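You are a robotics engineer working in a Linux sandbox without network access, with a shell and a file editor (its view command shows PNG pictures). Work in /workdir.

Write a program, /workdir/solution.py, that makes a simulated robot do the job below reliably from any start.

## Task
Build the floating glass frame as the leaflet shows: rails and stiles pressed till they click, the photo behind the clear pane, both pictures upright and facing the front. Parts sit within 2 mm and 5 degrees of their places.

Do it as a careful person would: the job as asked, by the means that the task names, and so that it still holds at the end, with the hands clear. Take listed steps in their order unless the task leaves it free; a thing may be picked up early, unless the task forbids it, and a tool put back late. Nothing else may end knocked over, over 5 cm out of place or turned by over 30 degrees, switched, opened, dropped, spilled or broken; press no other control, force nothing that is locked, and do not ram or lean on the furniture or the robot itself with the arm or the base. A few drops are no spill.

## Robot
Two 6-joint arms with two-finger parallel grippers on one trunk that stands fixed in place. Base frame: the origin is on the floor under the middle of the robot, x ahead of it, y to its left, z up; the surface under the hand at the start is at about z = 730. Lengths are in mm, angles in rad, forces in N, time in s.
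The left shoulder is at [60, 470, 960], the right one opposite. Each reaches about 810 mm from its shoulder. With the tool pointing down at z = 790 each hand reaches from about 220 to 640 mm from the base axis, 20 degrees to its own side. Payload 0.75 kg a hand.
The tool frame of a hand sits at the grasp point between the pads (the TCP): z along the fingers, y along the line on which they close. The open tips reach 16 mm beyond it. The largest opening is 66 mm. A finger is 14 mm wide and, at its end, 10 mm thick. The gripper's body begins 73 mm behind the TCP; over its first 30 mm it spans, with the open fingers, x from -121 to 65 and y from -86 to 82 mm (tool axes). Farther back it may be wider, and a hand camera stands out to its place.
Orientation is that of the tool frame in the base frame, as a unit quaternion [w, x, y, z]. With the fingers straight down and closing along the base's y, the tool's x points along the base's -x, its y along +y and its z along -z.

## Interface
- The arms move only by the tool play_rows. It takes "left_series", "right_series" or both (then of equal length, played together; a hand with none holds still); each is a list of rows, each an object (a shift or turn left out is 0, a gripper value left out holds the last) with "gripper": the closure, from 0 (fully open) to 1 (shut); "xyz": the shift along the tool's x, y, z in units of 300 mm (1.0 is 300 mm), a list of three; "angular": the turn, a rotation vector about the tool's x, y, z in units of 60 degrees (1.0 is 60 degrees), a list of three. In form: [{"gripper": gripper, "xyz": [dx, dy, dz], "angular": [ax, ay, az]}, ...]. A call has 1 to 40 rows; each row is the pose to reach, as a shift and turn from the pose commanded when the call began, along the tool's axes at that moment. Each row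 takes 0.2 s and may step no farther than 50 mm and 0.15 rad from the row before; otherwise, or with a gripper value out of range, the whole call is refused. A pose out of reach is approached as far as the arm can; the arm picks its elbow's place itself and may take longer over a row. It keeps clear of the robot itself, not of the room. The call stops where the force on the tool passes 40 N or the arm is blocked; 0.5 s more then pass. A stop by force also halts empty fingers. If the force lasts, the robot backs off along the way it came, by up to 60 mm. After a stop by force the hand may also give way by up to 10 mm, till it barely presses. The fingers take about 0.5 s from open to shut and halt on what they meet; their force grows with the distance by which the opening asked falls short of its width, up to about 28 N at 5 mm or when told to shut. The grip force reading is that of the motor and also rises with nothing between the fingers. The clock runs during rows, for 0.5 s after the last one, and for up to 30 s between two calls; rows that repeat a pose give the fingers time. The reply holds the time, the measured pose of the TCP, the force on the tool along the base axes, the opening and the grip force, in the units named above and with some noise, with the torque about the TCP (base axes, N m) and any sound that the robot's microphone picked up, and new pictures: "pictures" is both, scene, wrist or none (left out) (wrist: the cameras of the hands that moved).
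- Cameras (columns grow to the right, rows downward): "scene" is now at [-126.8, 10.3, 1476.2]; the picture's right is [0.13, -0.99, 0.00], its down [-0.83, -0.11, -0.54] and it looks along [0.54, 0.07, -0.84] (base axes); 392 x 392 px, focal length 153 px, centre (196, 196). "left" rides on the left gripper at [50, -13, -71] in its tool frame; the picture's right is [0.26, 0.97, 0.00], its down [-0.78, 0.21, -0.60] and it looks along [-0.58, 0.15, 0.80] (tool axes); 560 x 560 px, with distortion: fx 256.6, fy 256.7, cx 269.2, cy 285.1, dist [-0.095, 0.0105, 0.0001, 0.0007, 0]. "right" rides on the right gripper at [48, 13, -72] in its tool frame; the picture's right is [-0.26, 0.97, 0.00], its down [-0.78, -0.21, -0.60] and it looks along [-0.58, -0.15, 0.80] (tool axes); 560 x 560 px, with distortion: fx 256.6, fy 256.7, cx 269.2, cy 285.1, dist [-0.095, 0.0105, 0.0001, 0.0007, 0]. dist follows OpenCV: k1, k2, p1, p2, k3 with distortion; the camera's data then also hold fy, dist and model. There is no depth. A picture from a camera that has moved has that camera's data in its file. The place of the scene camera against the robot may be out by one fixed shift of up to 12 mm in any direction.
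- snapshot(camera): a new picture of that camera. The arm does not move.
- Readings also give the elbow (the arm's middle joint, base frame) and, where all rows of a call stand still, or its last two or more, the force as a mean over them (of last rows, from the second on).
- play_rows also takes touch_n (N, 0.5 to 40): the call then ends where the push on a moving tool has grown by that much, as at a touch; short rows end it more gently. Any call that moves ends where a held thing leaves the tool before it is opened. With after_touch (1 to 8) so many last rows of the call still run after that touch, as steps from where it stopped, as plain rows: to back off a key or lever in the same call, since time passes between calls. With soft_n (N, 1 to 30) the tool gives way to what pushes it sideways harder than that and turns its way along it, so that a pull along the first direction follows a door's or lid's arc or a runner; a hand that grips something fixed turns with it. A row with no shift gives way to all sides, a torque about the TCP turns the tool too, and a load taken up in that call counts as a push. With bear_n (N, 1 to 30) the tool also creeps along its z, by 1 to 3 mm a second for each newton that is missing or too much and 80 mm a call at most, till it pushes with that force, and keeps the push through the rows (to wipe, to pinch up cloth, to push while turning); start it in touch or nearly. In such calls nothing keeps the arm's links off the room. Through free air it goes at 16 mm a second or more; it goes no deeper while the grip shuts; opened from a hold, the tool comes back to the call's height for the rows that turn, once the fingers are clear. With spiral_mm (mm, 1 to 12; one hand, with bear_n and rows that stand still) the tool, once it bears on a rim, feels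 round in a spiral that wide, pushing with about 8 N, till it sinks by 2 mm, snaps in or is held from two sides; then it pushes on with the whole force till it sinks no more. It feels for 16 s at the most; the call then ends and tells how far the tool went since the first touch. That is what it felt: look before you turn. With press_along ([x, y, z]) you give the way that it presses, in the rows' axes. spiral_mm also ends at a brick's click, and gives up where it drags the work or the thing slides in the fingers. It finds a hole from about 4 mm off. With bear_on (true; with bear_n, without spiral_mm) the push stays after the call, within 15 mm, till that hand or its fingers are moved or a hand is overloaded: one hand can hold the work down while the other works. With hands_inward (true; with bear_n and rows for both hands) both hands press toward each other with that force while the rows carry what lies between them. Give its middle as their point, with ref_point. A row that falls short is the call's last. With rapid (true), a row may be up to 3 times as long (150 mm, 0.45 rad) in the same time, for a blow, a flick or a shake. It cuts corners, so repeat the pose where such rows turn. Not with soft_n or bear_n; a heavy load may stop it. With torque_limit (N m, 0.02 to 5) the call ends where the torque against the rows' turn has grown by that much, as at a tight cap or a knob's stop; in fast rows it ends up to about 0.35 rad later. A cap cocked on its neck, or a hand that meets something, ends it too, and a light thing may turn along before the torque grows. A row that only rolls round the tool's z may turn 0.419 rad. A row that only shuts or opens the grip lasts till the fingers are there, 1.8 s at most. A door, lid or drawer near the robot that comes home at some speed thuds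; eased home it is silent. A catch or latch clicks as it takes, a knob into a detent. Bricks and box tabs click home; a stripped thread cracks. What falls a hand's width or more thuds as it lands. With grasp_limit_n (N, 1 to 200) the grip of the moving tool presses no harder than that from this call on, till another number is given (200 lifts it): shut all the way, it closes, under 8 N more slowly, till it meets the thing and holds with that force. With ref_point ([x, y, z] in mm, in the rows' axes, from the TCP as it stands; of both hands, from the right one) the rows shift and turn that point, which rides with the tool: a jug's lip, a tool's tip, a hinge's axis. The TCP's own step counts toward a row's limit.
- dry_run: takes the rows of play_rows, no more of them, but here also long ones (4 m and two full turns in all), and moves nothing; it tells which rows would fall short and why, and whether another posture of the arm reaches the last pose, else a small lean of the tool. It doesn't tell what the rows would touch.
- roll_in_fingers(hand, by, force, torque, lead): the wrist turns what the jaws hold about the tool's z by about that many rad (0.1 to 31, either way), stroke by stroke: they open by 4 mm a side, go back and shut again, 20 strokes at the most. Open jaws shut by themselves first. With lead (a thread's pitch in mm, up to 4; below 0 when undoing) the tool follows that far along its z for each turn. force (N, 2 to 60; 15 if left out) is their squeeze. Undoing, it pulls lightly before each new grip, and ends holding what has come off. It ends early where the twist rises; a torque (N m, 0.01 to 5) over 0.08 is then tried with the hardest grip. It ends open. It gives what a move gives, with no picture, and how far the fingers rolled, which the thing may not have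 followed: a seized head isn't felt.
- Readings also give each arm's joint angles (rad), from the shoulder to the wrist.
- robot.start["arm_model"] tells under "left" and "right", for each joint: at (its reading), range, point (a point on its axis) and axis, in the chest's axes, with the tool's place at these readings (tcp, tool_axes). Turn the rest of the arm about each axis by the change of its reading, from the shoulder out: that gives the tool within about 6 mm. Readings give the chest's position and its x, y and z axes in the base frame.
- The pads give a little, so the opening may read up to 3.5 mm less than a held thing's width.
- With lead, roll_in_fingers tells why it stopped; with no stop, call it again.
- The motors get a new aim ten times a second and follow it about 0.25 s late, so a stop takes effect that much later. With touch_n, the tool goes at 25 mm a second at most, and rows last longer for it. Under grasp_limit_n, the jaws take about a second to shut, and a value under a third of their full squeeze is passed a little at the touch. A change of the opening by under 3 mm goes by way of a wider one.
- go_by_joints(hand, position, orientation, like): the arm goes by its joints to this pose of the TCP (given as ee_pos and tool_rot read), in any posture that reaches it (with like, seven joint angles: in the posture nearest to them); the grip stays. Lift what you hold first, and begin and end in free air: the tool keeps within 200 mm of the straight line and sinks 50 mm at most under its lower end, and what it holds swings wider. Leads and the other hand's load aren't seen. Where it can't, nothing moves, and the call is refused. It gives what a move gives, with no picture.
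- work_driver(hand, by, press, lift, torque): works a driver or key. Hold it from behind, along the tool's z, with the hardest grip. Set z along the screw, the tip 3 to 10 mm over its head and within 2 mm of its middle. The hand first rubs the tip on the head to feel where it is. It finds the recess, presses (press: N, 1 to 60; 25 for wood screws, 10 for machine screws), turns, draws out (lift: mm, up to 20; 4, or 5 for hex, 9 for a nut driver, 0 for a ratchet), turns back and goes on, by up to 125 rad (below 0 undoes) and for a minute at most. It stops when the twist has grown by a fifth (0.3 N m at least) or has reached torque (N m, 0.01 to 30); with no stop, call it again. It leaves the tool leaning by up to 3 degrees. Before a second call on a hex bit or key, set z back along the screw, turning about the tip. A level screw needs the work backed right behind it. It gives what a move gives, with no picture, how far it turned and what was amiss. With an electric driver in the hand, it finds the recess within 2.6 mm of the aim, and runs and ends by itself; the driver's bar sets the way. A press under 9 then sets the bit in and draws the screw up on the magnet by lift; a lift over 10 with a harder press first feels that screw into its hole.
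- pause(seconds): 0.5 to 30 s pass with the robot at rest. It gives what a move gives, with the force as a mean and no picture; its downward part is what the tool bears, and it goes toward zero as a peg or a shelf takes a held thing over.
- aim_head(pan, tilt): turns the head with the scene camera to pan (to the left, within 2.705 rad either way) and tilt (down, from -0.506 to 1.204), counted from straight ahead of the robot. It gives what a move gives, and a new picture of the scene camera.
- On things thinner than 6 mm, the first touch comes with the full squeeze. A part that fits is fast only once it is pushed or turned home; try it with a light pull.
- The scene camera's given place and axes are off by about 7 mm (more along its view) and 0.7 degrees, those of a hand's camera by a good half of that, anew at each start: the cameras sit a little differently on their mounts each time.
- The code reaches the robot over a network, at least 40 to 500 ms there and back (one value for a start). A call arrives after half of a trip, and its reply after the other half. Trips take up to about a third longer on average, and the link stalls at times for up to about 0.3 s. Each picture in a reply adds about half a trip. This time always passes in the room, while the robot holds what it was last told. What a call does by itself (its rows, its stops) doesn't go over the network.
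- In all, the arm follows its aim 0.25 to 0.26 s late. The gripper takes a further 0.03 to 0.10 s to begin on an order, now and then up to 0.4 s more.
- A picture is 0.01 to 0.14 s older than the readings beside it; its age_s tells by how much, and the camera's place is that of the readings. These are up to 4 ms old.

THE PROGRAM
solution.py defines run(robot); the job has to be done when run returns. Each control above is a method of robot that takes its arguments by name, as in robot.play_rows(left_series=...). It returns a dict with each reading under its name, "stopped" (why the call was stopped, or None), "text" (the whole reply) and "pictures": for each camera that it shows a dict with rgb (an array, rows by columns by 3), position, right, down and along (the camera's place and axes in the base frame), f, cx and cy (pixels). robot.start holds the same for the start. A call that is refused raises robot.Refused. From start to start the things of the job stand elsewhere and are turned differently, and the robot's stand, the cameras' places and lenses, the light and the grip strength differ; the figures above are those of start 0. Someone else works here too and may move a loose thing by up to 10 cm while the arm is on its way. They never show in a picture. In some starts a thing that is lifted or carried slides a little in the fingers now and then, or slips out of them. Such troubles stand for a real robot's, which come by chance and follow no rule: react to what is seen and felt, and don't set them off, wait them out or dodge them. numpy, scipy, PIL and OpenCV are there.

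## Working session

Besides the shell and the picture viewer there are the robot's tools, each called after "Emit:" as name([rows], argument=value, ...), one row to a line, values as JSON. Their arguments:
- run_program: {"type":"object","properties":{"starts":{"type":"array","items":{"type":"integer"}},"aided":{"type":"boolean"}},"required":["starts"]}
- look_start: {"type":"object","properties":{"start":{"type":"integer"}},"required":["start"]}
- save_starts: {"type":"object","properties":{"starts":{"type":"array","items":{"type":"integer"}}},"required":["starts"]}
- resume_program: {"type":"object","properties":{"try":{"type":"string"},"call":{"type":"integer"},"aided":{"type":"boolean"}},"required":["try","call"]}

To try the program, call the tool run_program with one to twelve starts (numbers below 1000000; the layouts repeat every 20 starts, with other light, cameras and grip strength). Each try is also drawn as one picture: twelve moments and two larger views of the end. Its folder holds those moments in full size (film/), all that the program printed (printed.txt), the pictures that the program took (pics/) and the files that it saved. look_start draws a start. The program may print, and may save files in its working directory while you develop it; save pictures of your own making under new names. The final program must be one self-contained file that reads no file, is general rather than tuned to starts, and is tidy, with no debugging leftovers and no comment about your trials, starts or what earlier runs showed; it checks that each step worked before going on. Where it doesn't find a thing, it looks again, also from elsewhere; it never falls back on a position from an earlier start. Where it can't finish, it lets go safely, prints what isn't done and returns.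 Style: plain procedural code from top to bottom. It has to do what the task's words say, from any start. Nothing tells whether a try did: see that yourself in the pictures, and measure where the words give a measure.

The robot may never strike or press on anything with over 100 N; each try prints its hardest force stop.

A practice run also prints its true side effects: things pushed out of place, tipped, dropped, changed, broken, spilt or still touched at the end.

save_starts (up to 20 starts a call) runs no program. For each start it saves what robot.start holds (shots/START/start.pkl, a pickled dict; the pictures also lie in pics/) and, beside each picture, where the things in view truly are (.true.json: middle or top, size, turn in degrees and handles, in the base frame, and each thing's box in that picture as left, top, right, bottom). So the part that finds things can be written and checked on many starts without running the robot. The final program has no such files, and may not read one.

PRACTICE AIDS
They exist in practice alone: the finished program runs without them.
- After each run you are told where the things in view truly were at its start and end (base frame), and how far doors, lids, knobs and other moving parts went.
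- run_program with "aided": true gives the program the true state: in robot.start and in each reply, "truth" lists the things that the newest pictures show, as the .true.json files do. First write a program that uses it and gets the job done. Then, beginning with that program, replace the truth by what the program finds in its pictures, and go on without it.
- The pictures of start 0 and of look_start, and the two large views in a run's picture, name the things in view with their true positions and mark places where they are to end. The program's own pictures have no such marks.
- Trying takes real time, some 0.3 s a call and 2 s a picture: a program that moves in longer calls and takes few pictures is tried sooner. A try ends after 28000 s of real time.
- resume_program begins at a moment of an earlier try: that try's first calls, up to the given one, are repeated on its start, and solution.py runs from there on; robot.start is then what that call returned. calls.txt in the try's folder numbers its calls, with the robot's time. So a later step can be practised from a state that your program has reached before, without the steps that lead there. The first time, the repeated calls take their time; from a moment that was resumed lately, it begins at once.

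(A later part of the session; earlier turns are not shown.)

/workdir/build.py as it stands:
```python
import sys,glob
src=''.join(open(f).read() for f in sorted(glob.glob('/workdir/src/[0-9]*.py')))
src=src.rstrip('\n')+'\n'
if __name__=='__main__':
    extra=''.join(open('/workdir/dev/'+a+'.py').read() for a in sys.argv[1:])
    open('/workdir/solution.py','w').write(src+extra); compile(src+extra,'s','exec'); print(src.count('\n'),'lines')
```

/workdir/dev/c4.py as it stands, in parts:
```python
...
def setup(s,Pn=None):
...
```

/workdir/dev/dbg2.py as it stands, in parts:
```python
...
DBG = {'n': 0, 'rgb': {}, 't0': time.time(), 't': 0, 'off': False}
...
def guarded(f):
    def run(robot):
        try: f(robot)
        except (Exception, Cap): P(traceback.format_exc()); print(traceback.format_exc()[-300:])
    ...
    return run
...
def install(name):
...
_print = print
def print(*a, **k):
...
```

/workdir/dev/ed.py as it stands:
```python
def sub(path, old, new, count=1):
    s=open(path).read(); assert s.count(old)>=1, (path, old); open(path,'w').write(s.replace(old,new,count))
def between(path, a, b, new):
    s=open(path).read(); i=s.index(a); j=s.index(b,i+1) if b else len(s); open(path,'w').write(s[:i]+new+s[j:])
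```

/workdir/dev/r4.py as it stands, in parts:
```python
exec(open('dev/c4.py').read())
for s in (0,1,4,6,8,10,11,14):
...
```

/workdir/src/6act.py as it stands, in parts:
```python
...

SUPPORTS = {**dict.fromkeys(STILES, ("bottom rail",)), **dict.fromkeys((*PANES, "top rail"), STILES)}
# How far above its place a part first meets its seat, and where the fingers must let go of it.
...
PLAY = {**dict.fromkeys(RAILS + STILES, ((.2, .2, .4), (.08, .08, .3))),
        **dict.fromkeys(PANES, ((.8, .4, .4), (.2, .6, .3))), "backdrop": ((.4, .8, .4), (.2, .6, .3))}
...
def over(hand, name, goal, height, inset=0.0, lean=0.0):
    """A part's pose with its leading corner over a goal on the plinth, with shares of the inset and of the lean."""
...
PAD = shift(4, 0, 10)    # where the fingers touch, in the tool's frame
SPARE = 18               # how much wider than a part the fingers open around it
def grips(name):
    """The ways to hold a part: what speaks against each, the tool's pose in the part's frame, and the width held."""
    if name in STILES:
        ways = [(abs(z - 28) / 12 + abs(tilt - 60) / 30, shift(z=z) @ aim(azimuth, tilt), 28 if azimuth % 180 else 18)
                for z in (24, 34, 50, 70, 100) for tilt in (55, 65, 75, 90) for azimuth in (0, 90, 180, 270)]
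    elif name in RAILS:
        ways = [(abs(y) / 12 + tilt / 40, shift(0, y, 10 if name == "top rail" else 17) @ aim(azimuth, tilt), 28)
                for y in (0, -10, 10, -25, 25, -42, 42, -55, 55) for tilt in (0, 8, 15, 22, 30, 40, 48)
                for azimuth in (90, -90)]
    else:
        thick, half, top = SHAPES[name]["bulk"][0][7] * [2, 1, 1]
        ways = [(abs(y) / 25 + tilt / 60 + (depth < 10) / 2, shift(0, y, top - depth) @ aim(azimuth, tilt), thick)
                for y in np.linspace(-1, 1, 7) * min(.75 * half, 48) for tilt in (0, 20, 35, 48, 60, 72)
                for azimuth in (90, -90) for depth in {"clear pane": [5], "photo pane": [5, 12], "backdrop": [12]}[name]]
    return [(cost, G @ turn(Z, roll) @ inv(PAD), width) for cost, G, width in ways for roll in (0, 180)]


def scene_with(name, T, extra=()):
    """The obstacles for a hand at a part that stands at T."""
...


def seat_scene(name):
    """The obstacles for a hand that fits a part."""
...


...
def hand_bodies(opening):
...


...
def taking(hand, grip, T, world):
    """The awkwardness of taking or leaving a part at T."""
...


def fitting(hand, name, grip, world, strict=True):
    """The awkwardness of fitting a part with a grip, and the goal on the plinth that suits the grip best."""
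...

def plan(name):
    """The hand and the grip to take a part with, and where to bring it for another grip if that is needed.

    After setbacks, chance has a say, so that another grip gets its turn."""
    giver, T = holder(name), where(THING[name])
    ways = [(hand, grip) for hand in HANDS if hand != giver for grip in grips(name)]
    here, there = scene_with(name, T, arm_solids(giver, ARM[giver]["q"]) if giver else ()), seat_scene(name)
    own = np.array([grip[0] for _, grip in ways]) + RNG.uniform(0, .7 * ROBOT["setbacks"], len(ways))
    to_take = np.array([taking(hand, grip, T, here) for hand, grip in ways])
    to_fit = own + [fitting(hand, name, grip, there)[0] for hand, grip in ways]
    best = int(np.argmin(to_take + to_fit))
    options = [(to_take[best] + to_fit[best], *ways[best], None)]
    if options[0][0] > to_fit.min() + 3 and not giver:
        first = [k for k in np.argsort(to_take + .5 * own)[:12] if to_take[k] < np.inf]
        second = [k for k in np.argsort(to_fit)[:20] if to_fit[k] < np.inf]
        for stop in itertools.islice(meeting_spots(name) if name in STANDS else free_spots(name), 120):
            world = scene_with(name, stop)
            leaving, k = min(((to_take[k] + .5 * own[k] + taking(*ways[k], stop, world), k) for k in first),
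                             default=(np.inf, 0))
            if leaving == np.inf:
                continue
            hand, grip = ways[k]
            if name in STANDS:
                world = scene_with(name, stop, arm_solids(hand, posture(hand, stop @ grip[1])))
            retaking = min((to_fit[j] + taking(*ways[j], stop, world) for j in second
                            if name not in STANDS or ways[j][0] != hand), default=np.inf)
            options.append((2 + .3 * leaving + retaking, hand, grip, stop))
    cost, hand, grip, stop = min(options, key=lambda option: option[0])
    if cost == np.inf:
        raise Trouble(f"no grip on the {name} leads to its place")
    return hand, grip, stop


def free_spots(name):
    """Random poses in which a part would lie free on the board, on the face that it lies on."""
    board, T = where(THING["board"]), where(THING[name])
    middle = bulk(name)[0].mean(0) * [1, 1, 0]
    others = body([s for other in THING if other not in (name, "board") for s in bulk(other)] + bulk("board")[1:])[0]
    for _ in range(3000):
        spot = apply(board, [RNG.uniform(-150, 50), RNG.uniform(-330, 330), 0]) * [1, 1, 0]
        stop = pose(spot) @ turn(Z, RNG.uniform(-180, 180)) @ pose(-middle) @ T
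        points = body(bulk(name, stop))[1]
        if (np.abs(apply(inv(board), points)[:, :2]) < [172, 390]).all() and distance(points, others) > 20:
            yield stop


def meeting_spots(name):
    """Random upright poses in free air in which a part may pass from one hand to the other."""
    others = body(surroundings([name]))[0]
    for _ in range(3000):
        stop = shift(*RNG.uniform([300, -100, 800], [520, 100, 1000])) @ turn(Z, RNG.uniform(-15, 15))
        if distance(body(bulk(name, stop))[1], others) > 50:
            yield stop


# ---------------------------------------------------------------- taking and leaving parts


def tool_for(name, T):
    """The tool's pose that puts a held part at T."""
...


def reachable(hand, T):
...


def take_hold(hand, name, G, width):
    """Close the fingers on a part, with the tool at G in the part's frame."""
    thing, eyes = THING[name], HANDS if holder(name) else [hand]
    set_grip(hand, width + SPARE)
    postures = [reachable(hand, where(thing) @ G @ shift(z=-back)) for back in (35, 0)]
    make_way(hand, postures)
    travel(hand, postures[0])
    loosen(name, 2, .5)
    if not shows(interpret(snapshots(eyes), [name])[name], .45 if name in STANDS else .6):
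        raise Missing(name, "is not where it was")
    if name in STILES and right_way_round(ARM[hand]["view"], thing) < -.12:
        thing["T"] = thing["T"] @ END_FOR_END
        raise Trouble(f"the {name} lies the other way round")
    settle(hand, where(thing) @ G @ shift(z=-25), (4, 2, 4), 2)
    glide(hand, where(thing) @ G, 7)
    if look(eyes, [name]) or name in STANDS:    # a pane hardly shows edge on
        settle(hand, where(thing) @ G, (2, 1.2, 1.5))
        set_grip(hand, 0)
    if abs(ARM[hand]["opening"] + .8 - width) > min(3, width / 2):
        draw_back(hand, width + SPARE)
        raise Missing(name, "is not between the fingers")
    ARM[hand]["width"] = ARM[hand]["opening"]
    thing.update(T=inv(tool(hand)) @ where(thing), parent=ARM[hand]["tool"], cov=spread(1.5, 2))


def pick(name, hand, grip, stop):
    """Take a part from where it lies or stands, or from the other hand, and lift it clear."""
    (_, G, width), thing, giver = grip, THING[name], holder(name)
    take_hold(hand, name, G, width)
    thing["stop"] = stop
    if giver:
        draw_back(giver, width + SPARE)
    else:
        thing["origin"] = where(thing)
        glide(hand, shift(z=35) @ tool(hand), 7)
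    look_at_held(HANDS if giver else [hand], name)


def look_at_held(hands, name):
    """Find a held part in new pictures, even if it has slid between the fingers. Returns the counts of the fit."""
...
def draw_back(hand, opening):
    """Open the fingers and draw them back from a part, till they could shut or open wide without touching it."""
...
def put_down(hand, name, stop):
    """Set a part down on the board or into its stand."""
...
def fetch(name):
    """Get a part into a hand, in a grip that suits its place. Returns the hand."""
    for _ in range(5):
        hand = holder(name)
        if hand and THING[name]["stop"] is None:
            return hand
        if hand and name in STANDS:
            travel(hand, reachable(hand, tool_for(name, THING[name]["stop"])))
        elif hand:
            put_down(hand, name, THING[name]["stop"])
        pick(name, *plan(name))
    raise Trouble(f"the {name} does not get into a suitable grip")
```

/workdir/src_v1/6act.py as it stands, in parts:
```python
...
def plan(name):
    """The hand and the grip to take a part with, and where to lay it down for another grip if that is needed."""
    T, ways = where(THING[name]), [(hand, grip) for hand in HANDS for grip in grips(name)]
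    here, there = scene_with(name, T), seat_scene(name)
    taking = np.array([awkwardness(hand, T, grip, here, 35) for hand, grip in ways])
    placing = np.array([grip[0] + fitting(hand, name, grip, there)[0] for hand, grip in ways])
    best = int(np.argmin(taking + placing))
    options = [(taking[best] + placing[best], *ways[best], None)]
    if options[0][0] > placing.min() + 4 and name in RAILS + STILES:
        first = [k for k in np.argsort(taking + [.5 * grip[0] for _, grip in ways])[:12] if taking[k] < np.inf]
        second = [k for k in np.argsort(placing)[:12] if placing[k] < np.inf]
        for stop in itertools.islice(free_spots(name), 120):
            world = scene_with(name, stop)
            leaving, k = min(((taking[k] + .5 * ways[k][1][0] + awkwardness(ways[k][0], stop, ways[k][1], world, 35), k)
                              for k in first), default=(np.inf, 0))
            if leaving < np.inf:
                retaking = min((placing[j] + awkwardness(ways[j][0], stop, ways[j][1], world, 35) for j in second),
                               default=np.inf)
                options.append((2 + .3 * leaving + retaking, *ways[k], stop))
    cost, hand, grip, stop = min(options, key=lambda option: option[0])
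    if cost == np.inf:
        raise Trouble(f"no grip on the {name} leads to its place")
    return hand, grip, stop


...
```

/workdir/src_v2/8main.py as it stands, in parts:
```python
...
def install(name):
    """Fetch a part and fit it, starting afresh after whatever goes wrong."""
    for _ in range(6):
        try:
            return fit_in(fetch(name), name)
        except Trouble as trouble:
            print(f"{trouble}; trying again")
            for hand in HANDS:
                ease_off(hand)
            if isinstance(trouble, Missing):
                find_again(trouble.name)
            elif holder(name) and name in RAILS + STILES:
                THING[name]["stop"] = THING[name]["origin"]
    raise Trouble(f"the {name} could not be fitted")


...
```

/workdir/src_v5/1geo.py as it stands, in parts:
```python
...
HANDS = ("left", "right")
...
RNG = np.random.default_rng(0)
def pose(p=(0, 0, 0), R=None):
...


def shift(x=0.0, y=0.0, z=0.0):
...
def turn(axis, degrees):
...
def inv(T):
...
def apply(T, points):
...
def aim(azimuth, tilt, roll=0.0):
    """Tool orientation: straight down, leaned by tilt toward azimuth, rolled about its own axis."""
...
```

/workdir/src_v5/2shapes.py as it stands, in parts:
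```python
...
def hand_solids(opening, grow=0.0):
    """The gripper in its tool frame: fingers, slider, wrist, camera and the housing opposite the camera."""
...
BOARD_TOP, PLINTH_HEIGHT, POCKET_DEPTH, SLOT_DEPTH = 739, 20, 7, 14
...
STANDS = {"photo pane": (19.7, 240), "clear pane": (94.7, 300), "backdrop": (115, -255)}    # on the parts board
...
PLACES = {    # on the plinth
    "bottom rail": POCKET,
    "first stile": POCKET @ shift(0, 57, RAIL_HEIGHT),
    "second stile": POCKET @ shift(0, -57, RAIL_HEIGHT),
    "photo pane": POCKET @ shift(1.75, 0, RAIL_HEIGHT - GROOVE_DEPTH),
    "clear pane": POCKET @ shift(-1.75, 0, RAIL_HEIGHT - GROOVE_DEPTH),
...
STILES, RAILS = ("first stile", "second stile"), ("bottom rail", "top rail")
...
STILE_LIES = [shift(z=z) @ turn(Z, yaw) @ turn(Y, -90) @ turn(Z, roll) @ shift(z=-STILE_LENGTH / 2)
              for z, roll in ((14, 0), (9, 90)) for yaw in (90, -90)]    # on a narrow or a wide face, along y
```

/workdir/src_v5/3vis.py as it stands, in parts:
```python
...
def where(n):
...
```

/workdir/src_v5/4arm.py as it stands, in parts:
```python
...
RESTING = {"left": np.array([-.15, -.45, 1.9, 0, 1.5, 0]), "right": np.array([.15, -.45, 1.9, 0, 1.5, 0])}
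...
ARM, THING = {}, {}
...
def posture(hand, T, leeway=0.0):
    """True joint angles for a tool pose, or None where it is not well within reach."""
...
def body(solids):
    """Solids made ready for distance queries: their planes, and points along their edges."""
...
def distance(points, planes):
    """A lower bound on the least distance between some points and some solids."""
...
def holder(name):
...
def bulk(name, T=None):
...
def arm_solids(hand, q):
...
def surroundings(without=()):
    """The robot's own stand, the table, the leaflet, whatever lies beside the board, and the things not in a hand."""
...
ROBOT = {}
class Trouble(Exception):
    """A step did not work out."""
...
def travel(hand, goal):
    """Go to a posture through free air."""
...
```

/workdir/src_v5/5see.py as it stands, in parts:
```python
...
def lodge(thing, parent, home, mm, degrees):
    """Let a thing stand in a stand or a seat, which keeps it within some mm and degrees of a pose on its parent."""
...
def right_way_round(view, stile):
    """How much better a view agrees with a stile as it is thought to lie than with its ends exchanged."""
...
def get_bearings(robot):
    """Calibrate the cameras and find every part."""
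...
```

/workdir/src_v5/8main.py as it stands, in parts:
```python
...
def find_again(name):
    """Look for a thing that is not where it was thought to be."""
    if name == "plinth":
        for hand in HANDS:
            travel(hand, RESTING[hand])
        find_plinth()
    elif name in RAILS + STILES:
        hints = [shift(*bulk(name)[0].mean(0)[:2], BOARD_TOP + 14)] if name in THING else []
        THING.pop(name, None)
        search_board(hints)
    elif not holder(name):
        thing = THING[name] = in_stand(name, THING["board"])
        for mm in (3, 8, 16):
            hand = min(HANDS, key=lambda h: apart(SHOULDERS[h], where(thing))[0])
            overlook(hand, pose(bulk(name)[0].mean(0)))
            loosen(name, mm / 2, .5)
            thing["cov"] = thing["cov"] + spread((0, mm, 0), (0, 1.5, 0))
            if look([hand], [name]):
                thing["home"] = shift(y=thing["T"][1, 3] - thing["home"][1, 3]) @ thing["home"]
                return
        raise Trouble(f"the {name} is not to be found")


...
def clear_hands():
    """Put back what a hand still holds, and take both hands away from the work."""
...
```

```bash
cd /workdir && cp -r src src_v6 && python - <<'E'
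exec(open('dev/ed.py').read())
between('src/6act.py','def plan(name):','def free_spots','''def plan(name):
    """The hand and the grip to take a part with, and where to bring it for another grip if that is needed.

    After setbacks, chance has a say, so that another grip gets its turn."""
    giver, T = holder(name), where(THING[name])
    ways = [(hand, grip) for hand in HANDS if hand != giver for grip in grips(name)]
    here, there = scene_with(name, T, arm_solids(giver, ARM[giver]["q"]) if giver else ()), seat_scene(name)
    own = np.array([grip[0] for _, grip in ways]) + RNG.uniform(0, .7 * ROBOT["setbacks"], len(ways))
    to_take = np.array([taking(hand, grip, T, here) for hand, grip in ways])
    to_fit = own + [fitting(hand, name, grip, there)[0] for hand, grip in ways]
    best = int(np.argmin(to_take + to_fit))
    options = [(to_take[best] + to_fit[best], *ways[best], None)]
    if options[0][0] > to_fit.min() + 3 and not giver:
        first, second = ([(costs[k], *ways[k]) for k in np.argsort(costs) if costs[k] < np.inf]
                         for costs in (to_take + .5 * own, to_fit))
        spots = meeting_spots(name) if name in STANDS else free_spots(name)
        options += [detour(name, stop, first[:12], second[:20]) for stop in itertools.islice(spots, 120)]
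        if name in STILES and min(option[0] for option in options) == np.inf:    # it lies on the wrong face
            at_top = [way for way in first if (way[2][1] @ PAD)[2, 3] > 110]
            options += [detour(name, stop, [way], second[:20])
                        for stop, way in zip(meeting_spots(name), itertools.cycle(at_top))]
    cost, hand, grip, stop = min(options, key=lambda option: option[0])
    if cost == np.inf:
        raise Trouble(f"no grip on the {name} leads to its place")
    return hand, grip, stop


def aloft(stop):
    return stop[2, 3] > BOARD_TOP + 50


def detour(name, stop, first, second):
    """The best of the first ways to bring a part to a stop, at which one of the second ways takes it over."""
    world = scene_with(name, stop)
    leaving, hand, grip = min(((cost + taking(hand, grip, stop, world), hand, grip) for cost, hand, grip in first),
                              key=lambda way: way[0], default=(np.inf, None, None))
    if leaving == np.inf:
        return np.inf, hand, grip, stop
    if aloft(stop):
        world = scene_with(name, stop, arm_solids(hand, posture(hand, stop @ grip[1])))
    retaking = min((cost + taking(taker, new_grip, stop, world) for cost, taker, new_grip in second
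                    if taker != hand or not aloft(stop)), default=np.inf)
    return 2 + .3 * leaving + retaking, hand, grip, stop


''')
between('src/6act.py','def meeting_spots','# -----','''def meeting_spots(name):
    """Random poses in free air in which a part may pass from one hand to the other; a pane stays upright."""
    others = body(surroundings([name]))[0]
    for _ in range(1500):
        turned = turn(Z, RNG.uniform(-15, 15)) if name in STANDS else pose(R=Rotation.random(1, RNG)[0].as_matrix())
        stop = shift(*RNG.uniform([300, -100, 800], [520, 100, 1000])) @ turned
        if distance(body(bulk(name, stop))[1], others) > 50:
            yield stop


''')
sub('src/6act.py','for z in (24, 34, 50, 70, 100) for tilt','for z in (24, 34, 50, 70, 100, 122) for tilt')
sub('src/6act.py','if hand and name in STANDS:\n            travel','if hand and aloft(THING[name]["stop"]):\n            travel')
sub('src/6act.py','if name in STILES and right_way_round(ARM','if name in STILES and not holder(name) and right_way_round(ARM')
E
cat > dev/r5.py <<'E'
exec(open('dev/c4.py').read())
ROBOT.update(setbacks=1)
for s in (8,4,14,0,6):
  for name in STILES:
    setup(s,None)
    for n in ('bottom rail',)+STILES[:STILES.index(name)]: lodge(THING[n],THING['plinth'],PLACES[n],*PLAY[n])
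    for h in HANDS: ARM[h]['q']=RESTING[h]
    t=THING[name]; c=bulk(name)[0].mean(0); t['T']=shift(c[0],c[1],739)@turn(Z,RNG.choice([90,-90]))@STILE_LIES[2+RNG.integers(2)]
    try: plan(name)
    except Trouble as e: print(s,name,e)
E
timeout 550 python dev/r5.py 2>&1 | cut -c1-220
```

```text
8 first stile no grip on the first stile leads to its place
8 second stile no grip on the second stile leads to its place
4 first stile no grip on the first stile leads to its place
4 second stile no grip on the second stile leads to its place
14 first stile no grip on the first stile leads to its place
14 second stile no grip on the second stile leads to its place
0 first stile no grip on the first stile leads to its place
0 second stile no grip on the second stile leads to its place
6 first stile no grip on the first stile leads to its place
[0 0s] PLAN second stile right cost 8.3 pad [  0.   0. 122.] dir [ 0.    0.97 -0.26] camx [-0.    0.26  0.97] stop [-118.51 -105.51   49.48   -2.37  -59.29   54.85] 22.6s
```

```bash
cd /workdir && cat > dev/r6.py <<'E'
exec(open('dev/c4.py').read())
fingers,palm=hand_bodies(36)
def dist(a,Ta,b,Tb): return min(distance(apply(inv(Tb)@Ta,a[1]),b[0]),distance(apply(inv(Ta)@Tb,b[1]),a[0]))
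giver=body(hand_solids(27))
for zg in (100,122):
  for tg in (40,55,65,75,90):
    for rg in (0,180):
        G=shift(z=zg)@aim(90,tg)@turn(Z,rg)@inv(PAD); row=[]
        for zt,tt,rt in itertools.product((24,34),(55,75,90),(0,180)):
            H=shift(z=zt)@aim(0,tt)@turn(Z,rt)@inv(PAD)
            row.append('%4.0f'%min(min(4*dist(fingers,H@shift(z=-b),giver,G),dist(palm,H@shift(z=-b),giver,G)) for b in (0,35)))
        print(zg,tg,'%3d'%rg,*row)
print(list(itertools.product((24,34),(55,75,90),(0,180))))
print((shift(z=34)@aim(0,55))[:3,0])
E
python dev/r6.py
```

```text
100 40   0  -19   -8   -4   16   14   35  -19   -7   -9   12    9   29
100 40 180  -20   -4    0   14   14   32  -26   -7    0   11    9   28
100 55   0   -9   -4    9   11   19   28  -12   -6   10   11   12   28
100 55 180  -13   -6    9   12   19   28  -13   -6    9   12   16   28
100 65   0   -8   -5   11   12   24   28  -13   -6   11   11   23   28
100 65 180  -12   -6    9   11   27   28  -15  -10    5   10   23   28
100 75   0  -13   -9   11   11   31   28  -15  -12    2   10   25   28
100 75 180  -13  -10    0   10   22   28  -15  -12   -6    3   13   24
100 90   0  -11  -11   -9    3   16   28  -18  -11  -11   -7    6   18
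100 90 180  -12  -11  -11   -9    4   16  -18  -11  -11  -11   -6    6
122 40   0  -22    2    7   26   28   44  -22   -3    5   22   19   40
122 40 180  -17    1    8   25   28   41  -15   -4    5   19   19   36
122 55   0  -16    0    9   23   26   41  -12   -6    7   18   23   36
122 55 180  -11   -2    8   20   26   36   -9   -4    8   14   23   29
122 65   0   -9   -3    8   19   29   34   -9   -5   10   14   24   28
122 65 180   -6   -7    9   15   29   28   -7   -4   13   11   29   28
122 75   0   -7   -6   13   14   35   28  -10   -6   14   11   33   28
122 75 180   -8   -5   15   11   38   28  -10   -7   11   10   32   28
122 90   0  -11  -10   11   11   32   28  -11  -11    3   10   28   28
122 90 180  -11  -11    1   10   26   28  -11  -11   -9    3   16   28
[(24, 55, 0), (24, 55, 180), (24, 75, 0), (24, 75, 180), (24, 90, 0), (24, 90, 180), (34, 55, 0), (34, 55, 180), (34, 75, 0), (34, 75, 180), (34, 90, 0), (34, 90, 180)]
[-0.57  0.   -0.82]
```

```bash
cd /workdir && python - <<'E'
exec(open('dev/ed.py').read())
sub('src/6act.py','for z in (24, 34, 50, 70, 100, 122) for tilt','for z in (24, 34, 50, 70, 100) for tilt')
between('src/6act.py','    if options[0][0] > to_fit.min() + 3','    cost, hand, grip, stop = min(options','''    if options[0][0] > to_fit.min() + 3 and not (giver and name in STANDS):
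        first, second = ([(costs[k], *ways[k]) for k in np.argsort(costs) if costs[k] < np.inf]
                         for costs in (to_take + .5 * own, to_fit))
        spots = meeting_spots(name) if name in STANDS else free_spots(name)
        options += [detour(name, stop, first[:12], second[:20]) for stop in itertools.islice(spots, 120)]
        if name in STILES and not giver and min(option[0] for option in options) == np.inf:
            options += ways_to_roll(name, first, ways)
''')
sub('src/6act.py','def free_spots(name):','''def ways_to_roll(name, first, ways):
    """Ways to pass a stile that lies on a wide face to the other hand, which can lay it on a narrow one."""
    at_top = [(cost, hand, grip) for cost, hand, grip in first if (grip[1] @ PAD)[2, 3] > 90]
    at_foot = [(0, hand, (cost, G, width)) for hand, (cost, G, width) in ways
               if (G @ PAD)[2, 3] < 40 and abs(G[0, 2]) > .99]
    return [detour(name, stop, [way], at_foot) for stop, way in zip(meeting_spots(name), itertools.cycle(at_top))]


def free_spots(name):''')
sub('src/6act.py','''lie free on the board, on the face that it lies on."""
    board, T = where(THING["board"]), where(THING[name])
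    middle = bulk(name)[0].mean(0) * [1, 1, 0]
''','''lie free on the board: as it lies now, or a held stile on a narrow face."""
    board = where(THING["board"])
''')
sub('src/6act.py','''        spot = apply(board, [RNG.uniform(-150, 50), RNG.uniform(-330, 330), 0]) * [1, 1, 0]
        stop = pose(spot) @ turn(Z, RNG.uniform(-180, 180)) @ pose(-middle) @ T
''','''        T = shift(z=BOARD_TOP) @ STILE_LIES[0] @ turn(Z, RNG.choice([0, 180])) if holder(name) else where(THING[name])
        spot = apply(board, [RNG.uniform(-150, 50), RNG.uniform(-330, 330), 0]) * [1, 1, 0]
        stop = pose(spot) @ turn(Z, RNG.uniform(-180, 180)) @ pose(-bulk(name, T)[0].mean(0) * [1, 1, 0]) @ T
''')
sub('src/6act.py','''    if giver:
        draw_back(giver, width + SPARE)
''','''    if giver:
        thing["origin"] = thing["origin"] if stop is None else stop
        draw_back(giver, ARM[giver]["width"] + SPARE)
''')
sub('src/6act.py','''    for _ in range(5):
        hand = holder(name)''','''    for _ in range(6):
        hand = holder(name)''')
sub('src/6act.py','for _ in range(1500):\n        turned','for _ in range(1000):\n        turned')
sub('src/8main.py','''    elif name in RAILS + STILES:
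        hints''','''    elif holder(name):
        look_at_held(HANDS, name)
    elif name in RAILS + STILES:
        hints''')
sub('src/8main.py','''    elif not holder(name):
        thing =''','''    else:
        thing =''')
E
cat > dev/r5.py <<'E'
exec(open('dev/c4.py').read())
ROBOT.update(setbacks=1)
def P(*a): _print('  ',*a[2:])
for s in map(int,sys.argv[1:]):
  for name in STILES:
    setup(s,None); _print(s,name)
    for n in ('bottom rail',)+STILES[:STILES.index(name)]: lodge(THING[n],THING['plinth'],PLACES[n],*PLAY[n])
    for h in HANDS: ARM[h]['q']=RESTING[h]
    t=THING[name]; c=bulk(name)[0].mean(0); t['T']=shift(c[0],c[1],739)@turn(Z,RNG.choice([90,-90]))@STILE_LIES[2+RNG.integers(2)]
    try:
        for k in range(4):
            h,g,stop=plan(name)
            if stop is None: break
            for o in HANDS: ARM[o]['q']=RESTING[o]
            if aloft(stop): ARM[h]['q']=posture(h,stop@g[1]); ARM[h]['tool']['T']=stop@g[1]; ARM[h]['opening']=27; t.update(T=inv(g[1]),parent=ARM[h]['tool'])
            else: t.update(T=stop,parent=None)
    except Trouble as e: _print(e)
E
(timeout 550 python dev/r5.py 8 4 > /tmp/a.txt 2>&1 & timeout 550 python dev/r5.py 14 0 >/tmp/b.txt 2>&1; wait); cat /tmp/a.txt /tmp/b.txt | sed 's/  */ /g' | cut -c1-200
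```

```text
8 first stile
 right cost 7.0 pad [ 0. 0. 100.] dir [0. 1. 0.] camx [-0. -0. 1.] stop [-111.27 -131.66 164.64 -7.25 47.1 -11.37] 14.4s
no grip on the first stile leads to its place
8 second stile
 right cost 6.2 pad [ 0. 0. 100.] dir [ 0. 0.91 -0.42] camx [-0. 0.42 0.91] stop [-148.96 -77.66 215.58 36.77 -150.77 69.91] 13.1s
 left cost 1.3 pad [ 0. 0. 24.] dir [-1. 0. 0.] camx [-0. 0. -1.] stop [-159.57 95.66 -6. 76.9 -64.03 76.9 ] 6.2s
 left cost 0.5 pad [ 0. 0. 24.] dir [-0.82 0. -0.57] camx [ 0.57 -0. -0.82] stop None 2.6s
4 first stile
 right cost 7.0 pad [ 0. 0. 100.] dir [0. 1. 0.] camx [-0. -0. 1.] stop [-263.31 -37.7 170.95 -0.01 21.01 16.14] 15.2s
no grip on the first stile leads to its place
4 second stile
 right cost 6.5 pad [ 0. 0. 100.] dir [ 0. 0.97 -0.26] camx [-0. -0.26 -0.97] stop [-242.97 44.63 143.21 -17.75 49.53 -83.1 ] 16.0s
 left cost 1.3 pad [ 0. 0. 24.] dir [1. 0. 0.] camx [ 0. 0. -1.] stop [-147.53 258.28 -6. 77.31 63.72 -77.31] 4.4s
 left cost 0.7 pad [ 0. 0. 34.] dir [ 0.91 0. -0.42] camx [-0.42 0. -0.91] stop None 2.4s
14 first stile
 right cost 6.5 pad [ 0. 0. 100.] dir [ 0. 0.97 -0.26] camx [-0. 0.26 0.97] stop [-97.57 62.12 164.84 4. 23.32 10.6 ] 16.0s
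 left cost 1.5 pad [ 0. 0. 34.] dir [1. 0. 0.] camx [-0. 0. 1.] stop [-112.65 170.63 -6. 74.2 65.97 -74.2 ] 5.5s
 left cost 0.5 pad [ 0. 0. 24.] dir [ 0.91 0. -0.42] camx [-0.42 0. -0.91] stop None 2.6s
14 second stile
 right cost 6.2 pad [ 0. 0. 100.] dir [ 0. 0.91 -0.42] camx [-0. 0.42 0.91] stop [-172.12 149.56 122.56 38.52 -107.08 85.86] 13.1s
no grip on the second stile leads to its place
0 first stile
 right cost 6.5 pad [ 0. 0. 100.] dir [ 0. 0.97 -0.26] camx [-0. 0.26 0.97] stop [ -92.03 -20.7 196.16 -11.36 -149.72 38.44] 15.9s
 left cost 1.3 pad [ 0. 0. 24.] dir [-1. 0. 0.] camx [ 0. -0. 1.] stop [-125.2 20.54 -6. -73.27 -66.63 -73.27] 6.3s
 left cost 0.5 pad [ 0. 0. 24.] dir [-0.82 0. -0.57] camx [ 0.57 -0. -0.82] stop None 2.5s
0 second stile
 right cost 6.5 pad [ 0. 0. 100.] dir [ 0. 0.97 -0.26] camx [-0. 0.26 0.97] stop [-91.07 -70.91 227.46 -3.75 8.27 -13.8 ] 14.2s
 left cost 1.3 pad [ 0. 0. 24.] dir [1. 0. 0.] camx [ 0. 0. -1.] stop [-159.22 153.63 -6. -63.03 73.06 63.03] 5.8s
 left cost 0.7 pad [ 0. 0. 34.] dir [ 0.82 0. -0.57] camx [-0.57 0. -0.82] stop None 2.7s
```

```bash
cd /workdir && python - <<'E'
s=open('dev/r5.py').read()
s=s.replace("for s in map","""_det=detour; CNT=[]
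def detour(name,stop,first,second):
    r=_det(name,stop,first,second); CNT.append((aloft(stop),len(first),len(second),np.isfinite(r[0]))); return r
def tell():
    import collections; _print('     ',dict(collections.Counter(CNT))); CNT.clear()
for s in map""").replace("            if stop is None: break","            tell()\n            if stop is None: break").replace("_print(e)","_print(e); tell()")
open('dev/r5.py','w').write(s)
E
(timeout 550 python dev/r5.py 8 4 > /tmp/a.txt 2>&1 & timeout 550 python dev/r5.py 14 >/tmp/b.txt 2>&1; wait); cat /tmp/a.txt /tmp/b.txt | sed 's/  */ /g; s/np.//g' | cut -c1-200 | grep -v cost
```

```text
8 first stile
 {(False_, 12, 18, False_): 120, (True_, 1, 16, False_): 440, (True_, 1, 16, True_): 40}
no grip on the first stile leads to its place
 {(False_, 12, 18, False_): 120}
8 second stile
 {(False_, 12, 20, False_): 120, (True_, 1, 16, False_): 408, (True_, 1, 16, True_): 55}
 {(False_, 5, 20, False_): 95, (False_, 5, 20, True_): 25}
 {}
4 first stile
 {(False_, 12, 20, False_): 120, (True_, 1, 16, False_): 654, (True_, 1, 16, True_): 70}
no grip on the first stile leads to its place
 {(False_, 12, 20, False_): 120}
4 second stile
 {(False_, 12, 20, False_): 120, (True_, 1, 16, False_): 586, (True_, 1, 16, True_): 63}
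 {(False_, 9, 20, False_): 102, (False_, 9, 20, True_): 18}
 {}
14 first stile
 {(False_, 12, 20, False_): 120, (True_, 1, 16, False_): 530, (True_, 1, 16, True_): 50}
 {(False_, 12, 20, False_): 109, (False_, 12, 20, True_): 11}
 {}
14 second stile
 {(False_, 12, 20, False_): 120, (True_, 1, 16, False_): 215, (True_, 1, 16, True_): 26}
no grip on the second stile leads to its place
 {}
```

```bash
cd /workdir && python - <<'E'
exec(open('dev/ed.py').read())
sub('src/6act.py','for hand in HANDS if hand != giver for grip in grips(name)]','for hand in HANDS for grip in grips(name)]')
sub('src/6act.py','[taking(hand, grip, T, here) for hand, grip in ways]','[np.inf if hand == giver else taking(hand, grip, T, here) for hand, grip in ways]')
sub('src/6act.py','''        options += [detour(name, stop, first[:12], second[:20]) for stop in itertools.islice(spots, 120)]
''','''        options += [detour(name, stop, first if giver else first[:12], second[:20])
                    for stop in itertools.islice(spots, 240 if giver else 120)]
''')
E
(timeout 550 python dev/r5.py 8 4 > /tmp/a.txt 2>&1 & timeout 550 python dev/r5.py 14 1 >/tmp/b.txt 2>&1; wait); cat /tmp/a.txt /tmp/b.txt | sed 's/  */ /g; s/np.//g; s/pad.*stop//' | grep -v "{" | cut -c1-200
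```

```text
8 first stile
 right cost 7.0  [-111.27 -131.66 164.64 -7.25 47.1 -11.37] 11.8s
 left cost 1.3  [-157.92 14.25 -6. -62.36 73.44 62.36] 17.8s
 left cost 0.7  None 1.5s
8 second stile
 right cost 6.5  [ -50.97 -127.97 221.38 -0.72 -65.04 55.25] 12.5s
 left cost 1.3  [-122.75 9.86 -6. 47.25 -80.72 47.25] 16.5s
 left cost 0.5  None 2.8s
4 first stile
 right cost 7.0  [-148.8 -93.88 230.87 -10.06 21.46 5.91] 15.5s
 left cost 1.3  [-161.43 38.73 -6. -69.73 68.99 69.73] 18.8s
 left cost 0.5  None 2.0s
4 second stile
 right cost 6.5  [-214.71 30.55 226.49 28.02 -164.21 50.39] 14.7s
 left cost 1.3  [-208.41 59.41 -6. -74.84 -65.52 -74.84] 8.2s
 left cost 0.7  None 1.9s
14 first stile
 right cost 6.5  [-97.57 62.12 164.84 4. 23.32 10.6 ] 15.0s
 left cost 1.5  [-111.46 135.2 -6. 68.44 69.82 -68.44] 18.3s
 right cost 0.7  None 2.4s
14 second stile
 right cost 6.5  [-159.56 71.15 181.53 -64.38 -57.95 53.23] 12.3s
 left cost 1.3  [-175.04 72.83 -6. 85.78 -56.89 85.78] 7.3s
 right cost 0.5  None 2.6s
1 first stile
 right cost 4.0  None 6.7s
1 second stile
 right cost 6.5  [-101.3 -23.41 174.1 -9.67 44.43 -11.03] 15.3s
 left cost 1.3  [-148.84 30.09 -6. 65.85 71.41 -65.85] 8.6s
 right cost 0.5  None 2.9s
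```

```bash
cd /workdir && cat > dev/t18.py <<'E'
# practice: lay the stiles on a wide face first
def lay_wide(name):
    T = where(THING[name]); ways = [(h, g) for h in HANDS for g in grips(name)]; here = scene_with(name, T)
    top = [(c, h, g) for h, g in ways if (g[1] @ PAD)[2, 3] > 90 for c in [taking(h, g, T, here)] if c < np.inf]
    foot = [(0, h, g) for h, g in ways if (g[1] @ PAD)[2, 3] < 40 and abs(g[1][1, 2]) > .99]
    c, h, g, stop = min([detour(name, s, [w], foot) for s, w in zip(meeting_spots(name), itertools.cycle(top))], key=lambda o: o[0])
    pick(name, h, g, stop); travel(h, reachable(h, tool_for(name, stop)))
    T = where(THING[name]); here = scene_with(name, T, arm_solids(h, ARM[h]['q']))
    c, k, g = min([(taking(k, g, T, here), k, g) for _, k, g in foot if k != h], key=lambda o: o[0])
    board = where(THING['board']); best = []
    others = body([s for o in THING if o not in (name, "board") for s in bulk(o)] + bulk("board")[1:])[0]
    for _ in range(600):
        spot = apply(board, [RNG.uniform(-150, 50), RNG.uniform(-330, 330), 0]) * [1, 1, 0]
        stop = pose(spot) @ turn(Z, RNG.uniform(-180, 180)) @ shift(z=BOARD_TOP) @ STILE_LIES[2] @ turn(Z, RNG.choice([0, 180]))
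        pts = body(bulk(name, stop))[1]
        if (np.abs(apply(inv(board), pts)[:, :2]) < [172, 390]).all() and distance(pts, others) > 20: best.append((taking(k, g, stop, scene_with(name, stop)), stop))
    stop = min(best, key=lambda o: o[0])[1]
    pick(name, k, g, stop); put_down(k, name, stop); print('laid wide', name)
def run(robot):
    DBG['allow'] = 900
    get_bearings(robot)
    install('bottom rail')
    for name in STILES:
        try: lay_wide(name)
        except Trouble as e: print('prep failed', e)
        install(name); print('in', name)
    install('backdrop')
    clear_hands()
run = guarded(run)
E
python build.py dbg2 t18 && cat dev/t9.py && cat > dev/t9.py <<'E'
DBG['allow'] = 900
run = guarded(run)
E
```

```text
1793 lines
_gb = get_bearings
def get_bearings(robot):
    if resume(robot) is None:
        _gb(robot); checkpoint('found')
run = guarded(run)
```

Emit:
run_program(starts=[108,104,114,101,113,116])

```text
start 108: the program ran to its end; ended at 710 s after 266 calls; force stops 0; side effects: none; picture: runs/032_start108/film.png
truly, at the start (base frame, mm): sunset photo pane middle [443.0, 390.0, 816.0], turned -90.0 degrees; clear cover pane middle [518.0, 450.0, 816.0], turned -90.0 degrees; backdrop picture middle [538.0, -105.0, 850.0], turned -90.0 degrees; mortised bottom rail middle [317.0, 408.0, 751.0], turned 146.0 degrees; grooved stile middle [368.0, -32.0, 753.0], turned -88.0 degrees; grooved stile middle [360.0, -86.0, 753.0], turned -93.0 degrees; nailed top rail middle [365.0, -170.0, 747.0], turned -2.0 degrees; floating frame parts board middle [425.0, 150.0, 745.0], turned -90.0 degrees; weighted plinth middle [475.0, 150.0, 749.0], turned -90.0 degrees; round foot middle [520.0, -345.0, 739.0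], turned -90.0 degrees; finial collar middle [520.0, -425.0, 735.0], turned -90.0 degrees; tapered stem middle [610.0, -345.0, 741.0], turned -90.0 degrees
truly, at the end (base frame, mm): sunset photo pane middle [443.0, 390.0, 816.0], turned -90.0 degrees; clear cover pane middle [518.0, 450.0, 816.0], turned -90.0 degrees; backdrop picture middle [506.0, 146.0, 852.0], turned -93.0 degrees; mortised bottom rail middle [444.0, 150.0, 764.0], turned 87.0 degrees; grooved stile middle [447.0, 207.0, 844.0], turned 87.0 degrees; grooved stile middle [441.0, 93.0, 844.0], turned 87.0 degrees; nailed top rail middle [365.0, -170.0, 747.0], turned -2.0 degrees; ball bead middle [520.0, -515.0, 744.0], turned -90.0 degrees; finial collar middle [520.0, -425.0, 735.0], turned -90.0 degrees; round foot middle [520.0, -345.0, 739.0], turned -90.0 degrees; spacer ring middle [520.0, -595.0, 734.0], turned -90.0 degrees
prep failed the first stile is not where it was
the first stile is not where it was; trying again
in first stile
laid wide second stile
in second stile

start 104: the program ran to its end; ended at 872 s after 350 calls; force stops 0; side effects: none; picture: runs/032_start104/film.png
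truly, at the start (base frame, mm): sunset photo pane middle [543.0, 290.0, 816.0], turned -90.0 degrees; clear cover pane middle [618.0, 350.0, 816.0], turned -90.0 degrees; backdrop picture middle [638.0, -205.0, 850.0], turned -90.0 degrees; mortised bottom rail middle [478.0, 288.0, 751.0], turned 103.0 degrees; grooved stile middle [468.0, -132.0, 753.0], turned -88.0 degrees; grooved stile middle [460.0, -186.0, 753.0], turned -93.0 degrees; nailed top rail middle [465.0, -270.0, 747.0], turned -2.0 degrees; floating frame parts board middle [525.0, 50.0, 745.0], turned -90.0 degrees; weighted plinth middle [575.0, 50.0, 749.0], turned -90.0 degrees
truly, at the end (base frame, mm): sunset photo pane middle [543.0, 290.0, 816.0], turned -90.0 degrees; clear cover pane middle [618.0, 350.0, 816.0], turned -90.0 degrees; backdrop picture middle [607.0, 50.0, 852.0], turned -90.0 degrees; mortised bottom rail middle [545.0, 50.0, 764.0], turned -90.0 degrees; grooved stile middle [544.0, -7.0, 844.0], turned 90.0 degrees; grooved stile middle [545.0, 107.0, 844.0], turned 89.0 degrees; nailed top rail middle [465.0, -270.0, 747.0], turned -2.0 degrees
laid wide first stile
in first stile
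laid wide second stile
in second stile

start 114: the program ran to its end; ended at 741 s after 317 calls; force stops 1, the hardest at 55 N; side effects: none; picture: runs/032_start114/film.png
truly, at the start (base frame, mm): sunset photo pane middle [443.0, 190.0, 816.0], turned -90.0 degrees; clear cover pane middle [518.0, 250.0, 816.0], turned -90.0 degrees; backdrop picture middle [538.0, -305.0, 850.0], turned -90.0 degrees; mortised bottom rail middle [375.0, 187.0, 751.0], turned -107.0 degrees; grooved stile middle [368.0, -232.0, 753.0], turned -88.0 degrees; grooved stile middle [360.0, -286.0, 753.0], turned -93.0 degrees; nailed top rail middle [423.0, -371.0, 747.0], turned -157.0 degrees; floating frame parts board middle [425.0, -50.0, 745.0], turned -90.0 degrees; weighted plinth middle [475.0, -50.0, 749.0], turned -90.0 degrees; round foot middle [520.0, -545.0, 739.0], turned -90.0 degrees; tapered stem middle [610.0, -545.0, 741.0], turned -90.0 degrees; finial collar middle [520.0, -625.0, 735.0], turned -90.0 degrees; spool spindle middle [700.0, -545.0, 745.0], turned -90.0 degrees; candle cup middle [610.0, -625.0, 747.0], turned -90.0 degrees
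truly, at the end (base frame, mm): sunset photo pane middle [443.0, 190.0, 816.0], turned -90.0 degrees; clear cover pane middle [518.0, 250.0, 816.0], turned -90.0 degrees; backdrop picture middle [506.0, -54.0, 852.0], turned -89.0 degrees; mortised bottom rail middle [444.0, -54.0, 764.0], turned -89.0 degrees; grooved stile middle [443.0, 3.0, 844.0], turned -89.0 degrees; grooved stile middle [445.0, -111.0, 844.0], turned 91.0 degrees; nailed top rail middle [423.0, -371.0, 747.0], turned -157.0 degrees; round foot middle [520.0, -545.0, 739.0], turned -90.0 degrees
the bottom rail is not where it was; trying again
laid wide first stile
in first stile
prep failed the second stile is not where it was
no grip on the second stile leads to its place; trying again
the second stile does not show in the fingers; trying again
the right arm was stopped: stopped in row 3 (right hand): the force on the tool passed its limit at 55 N (the readings are from after the stop); the commanded pose is now the measured one; trying again
in second stile

start 101: the program ran to its end; ended at 829 s after 314 calls; force stops 0; side effects: none; picture: runs/032_start101/film.png
truly, at the start (base frame, mm): sunset photo pane middle [493.0, 240.0, 816.0], turned -90.0 degrees; clear cover pane middle [568.0, 300.0, 816.0], turned -90.0 degrees; backdrop picture middle [588.0, -255.0, 850.0], turned -90.0 degrees; mortised bottom rail middle [434.0, 259.0, 751.0], turned 66.0 degrees; grooved stile middle [418.0, -182.0, 753.0], turned -88.0 degrees; grooved stile middle [410.0, -236.0, 753.0], turned -93.0 degrees; nailed top rail middle [415.0, -320.0, 747.0], turned -2.0 degrees; floating frame parts board middle [475.0, 0.0, 745.0], turned -90.0 degrees; weighted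 plinth middle [525.0, 0.0, 749.0], turned -90.0 degrees
truly, at the end (base frame, mm): sunset photo pane middle [493.0, 240.0, 816.0], turned -90.0 degrees; clear cover pane middle [568.0, 300.0, 816.0], turned -90.0 degrees; backdrop picture middle [557.0, -2.0, 852.0], turned -90.0 degrees; mortised bottom rail middle [495.0, -1.0, 764.0], turned 90.0 degrees; grooved stile middle [495.0, -58.0, 844.0], turned 91.0 degrees; grooved stile middle [495.0, 56.0, 844.0], turned -91.0 degrees; nailed top rail middle [415.0, -320.0, 747.0], turned -2.0 degrees; round foot middle [570.0, -495.0, 739.0], turned -90.0 degrees
the bottom rail is not where it was; trying again
laid wide first stile
in first stile
laid wide second stile
in second stile

start 113: the program ran to its end; ended at 788 s after 341 calls; force stops 0; side effects: none; picture: runs/032_start113/film.png
truly, at the start (base frame, mm): sunset photo pane middle [543.0, 290.0, 816.0], turned -90.0 degrees; clear cover pane middle [618.0, 350.0, 816.0], turned -90.0 degrees; backdrop picture middle [638.0, -205.0, 850.0], turned -90.0 degrees; mortised bottom rail middle [435.0, 290.0, 751.0], turned -86.0 degrees; grooved stile middle [468.0, -132.0, 753.0], turned -88.0 degrees; grooved stile middle [460.0, -186.0, 753.0], turned -93.0 degrees; nailed top rail middle [465.0, -270.0, 747.0], turned -2.0 degrees; floating frame parts board middle [525.0, 50.0, 745.0], turned -90.0 degrees; weighted plinth middle [575.0, 50.0, 749.0], turned -90.0 degrees
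truly, at the end (base frame, mm): sunset photo pane middle [543.0, 290.0, 816.0], turned -90.0 degrees; clear cover pane middle [618.0, 350.0, 816.0], turned -90.0 degrees; backdrop picture middle [609.0, 51.0, 852.0], turned -90.0 degrees; mortised bottom rail middle [547.0, 51.0, 764.0], turned -90.0 degrees; grooved stile middle [547.0, 108.0, 844.0], turned -90.0 degrees; grooved stile middle [548.0, -6.0, 844.0], turned 92.0 degrees; nailed top rail middle [465.0, -270.0, 747.0], turned -2.0 degrees
laid wide first stile
in first stile
laid wide second stile
in second stile

start 116: the program ran to its end; ended at 807 s after 346 calls; force stops 0; side effects: none; picture: runs/032_start116/film.png
truly, at the start (base frame, mm): sunset photo pane middle [493.0, 340.0, 816.0], turned -90.0 degrees; clear cover pane middle [568.0, 400.0, 816.0], turned -90.0 degrees; backdrop picture middle [588.0, -155.0, 850.0], turned -90.0 degrees; mortised bottom rail middle [385.0, 340.0, 751.0], turned -86.0 degrees; grooved stile middle [418.0, -82.0, 753.0], turned -88.0 degrees; grooved stile middle [410.0, -136.0, 753.0], turned -93.0 degrees; nailed top rail middle [411.0, -236.0, 747.0], turned 46.0 degrees; floating frame parts board middle [475.0, 100.0, 745.0], turned -90.0 degrees; weighted plinth middle [525.0, 100.0, 749.0], turned -90.0 degrees; round foot middle [570.0, -395.0, 739.0], turned -90.0 degrees; tapered stem middle [660.0, -395.0, 741.0], turned -90.0 degrees
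truly, at the end (base frame, mm): sunset photo pane middle [493.0, 340.0, 816.0], turned -90.0 degrees; clear cover pane middle [568.0, 400.0, 816.0], turned -90.0 degrees; backdrop picture middle [556.0, 106.0, 852.0], turned -91.0 degrees; mortised bottom rail middle [494.0, 106.0, 764.0], turned -91.0 degrees; grooved stile middle [495.0, 163.0, 844.0], turned -91.0 degrees; grooved stile middle [493.0, 49.0, 844.0], turned 90.0 degrees; nailed top rail middle [411.0, -236.0, 747.0], turned 46.0 degrees; round foot middle [570.0, -395.0, 739.0], turned -90.0 degrees; finial collar middle [570.0, -475.0, 735.0], turned -90.0 degrees; ball bead middle [570.0, -565.0, 744.0], turned -90.0 degrees
laid wide first stile
in first stile
laid wide second stile
in second stile
the left arm finds no free way; trying again
the backdrop does not show in the fingers; trying again
```

```bash
cd /workdir; for r in runs/032*; do echo $r $(grep -o "TOP [-0-9.]*" $r/log.txt | cut -c5- | tr '\n' ' ') $(grep END $r/log.txt); done; grep -n "PLAN\|PRINT" runs/032_start114/log.txt | sed 's/  */ /g'| cut -c1-200 | tail -16;  grep -n "PLAN\|PRINT" runs/032_start116/log.txt | sed 's/  */ /g'| cut -c1-200 | tail -8
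```

```text
runs/032_start101 -0.2 -0.2 -0.2 [314 829s] END real 1037 s, cpu 262 s
runs/032_start104 4.5 0.8 0.6 0.5 [350 872s] END real 1087 s, cpu 301 s
runs/032_start108 -2.2 -3.4 -3.6 -3.5 3.2 3.3 3.1 -0.2 -0.1 -0.2 [266 709s] END real 885 s, cpu 227 s
runs/032_start113 5.7 -4.2 0.9 1.0 1.2 [341 788s] END real 1031 s, cpu 266 s
runs/032_start114 3.5 -4.3 3.9 2.9 0.2 0.2 0.1 [317 741s] END real 965 s, cpu 241 s
runs/032_start116 0.2 0.3 0.3 [346 807s] END real 1037 s, cpu 271 s
10:[5 23s] PLAN bottom rail left cost 4.0 pad [ 0. -42. 17.] dir [ 0. 0.37 -0.93] camx [-0. 0.93 0.37] stop [-141.09 -47.64 -20. -0. 0. -174.88] 11.3s
17:[8 54s] PRINT the bottom rail is not where it was; trying again
25:[14 71s] PLAN bottom rail left cost 5.8 pad [ 0. 55. 17.] dir [ 0. -0.74 -0.67] camx [-0. 0.67 -0.74] stop [-144.68 20.11 -20. -0. -0. 5.26] 9.1s
64:[32 119s] PLAN bottom rail right cost 0.0 pad [ 0. 0. 17.] dir [ 0. 0. -1.] camx [-0. -1. -0.] stop None 5.2s
217:[99 260s] PRINT laid wide first stile
218:[99 260s] PLAN first stile right cost 2.0 pad [ 0. 0. 50.] dir [ 0. 0.91 -0.42] camx [-0. -0.42 -0.91] stop None 8.5s
320:[140 350s] PRINT in first stile
351:[155 393s] PRINT prep failed the second stile is not where it was
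354:[156 402s] PRINT no grip on the second stile leads to its place; trying again
368:[160 420s] PRINT the second stile does not show in the fingers; trying again
380:[166 441s] PRINT the right arm was stopped: stopped in row 3 (right hand): the force on the tool passed its limit at 55 N (the readings are from after the stop); the commanded pose is now the meas
407:[177 460s] PLAN second stile right cost 1.5 pad [ 0. 0. 34.] dir [-1. 0. 0.] camx [-0. 0. -1.] stop [ -35.71 -171. -6. -28.92 -86.59 -28.93] 8.5s
444:[194 502s] PLAN second stile right cost 0.5 pad [ 0. 0. 24.] dir [-0.82 0. -0.57] camx [ 0.57 -0. -0.82] stop None 2.5s
532:[229 569s] PRINT in second stile
533:[229 569s] PLAN backdrop right cost 0.6 pad [ 0. 0. 203.] dir [ 0. 0.57 -0.82] camx [-0. 0.82 0.57] stop None 1.2s
397:[179 450s] PLAN second stile right cost 1.3 pad [ 0. 0. 24.] dir [-1. 0. 0.] camx [-0. 0. -1.] stop [-192.79 -163.83 -6.02 -81.66 -60.35 -81.66] 5.4s
443:[203 503s] PLAN second stile left cost 0.5 pad [ 0. 0. 24.] dir [-0.91 0. -0.42] camx [ 0.42 -0. -0.91] stop None 2.9s
513:[230 563s] PRINT in second stile
514:[230 563s] PLAN backdrop right cost 2.3 pad [ 0. -32. 203.] dir [ 0. 0.87 -0.5 ] camx [-0. 0.5 0.87] stop [-96.53 -2.09 106.04 0. -0.01 1.47] 13.9s
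539:[241 602s] PLAN backdrop left cost 0.6 pad [ 0. 0. 203.] dir [ 0. -0.57 -0.82] camx [ 0. -0.82 0.57] stop None 1.2s
541:[242 604s] PRINT the left arm finds no free way; trying again
546:[245 610s] PLAN backdrop left cost 0.6 pad [ 0. 0. 203.] dir [ 0. -0.57 -0.82] camx [ 0. -0.82 0.57] stop None 0.7s
584:[261 638s] PRINT the backdrop does not show in the fingers; trying again
```

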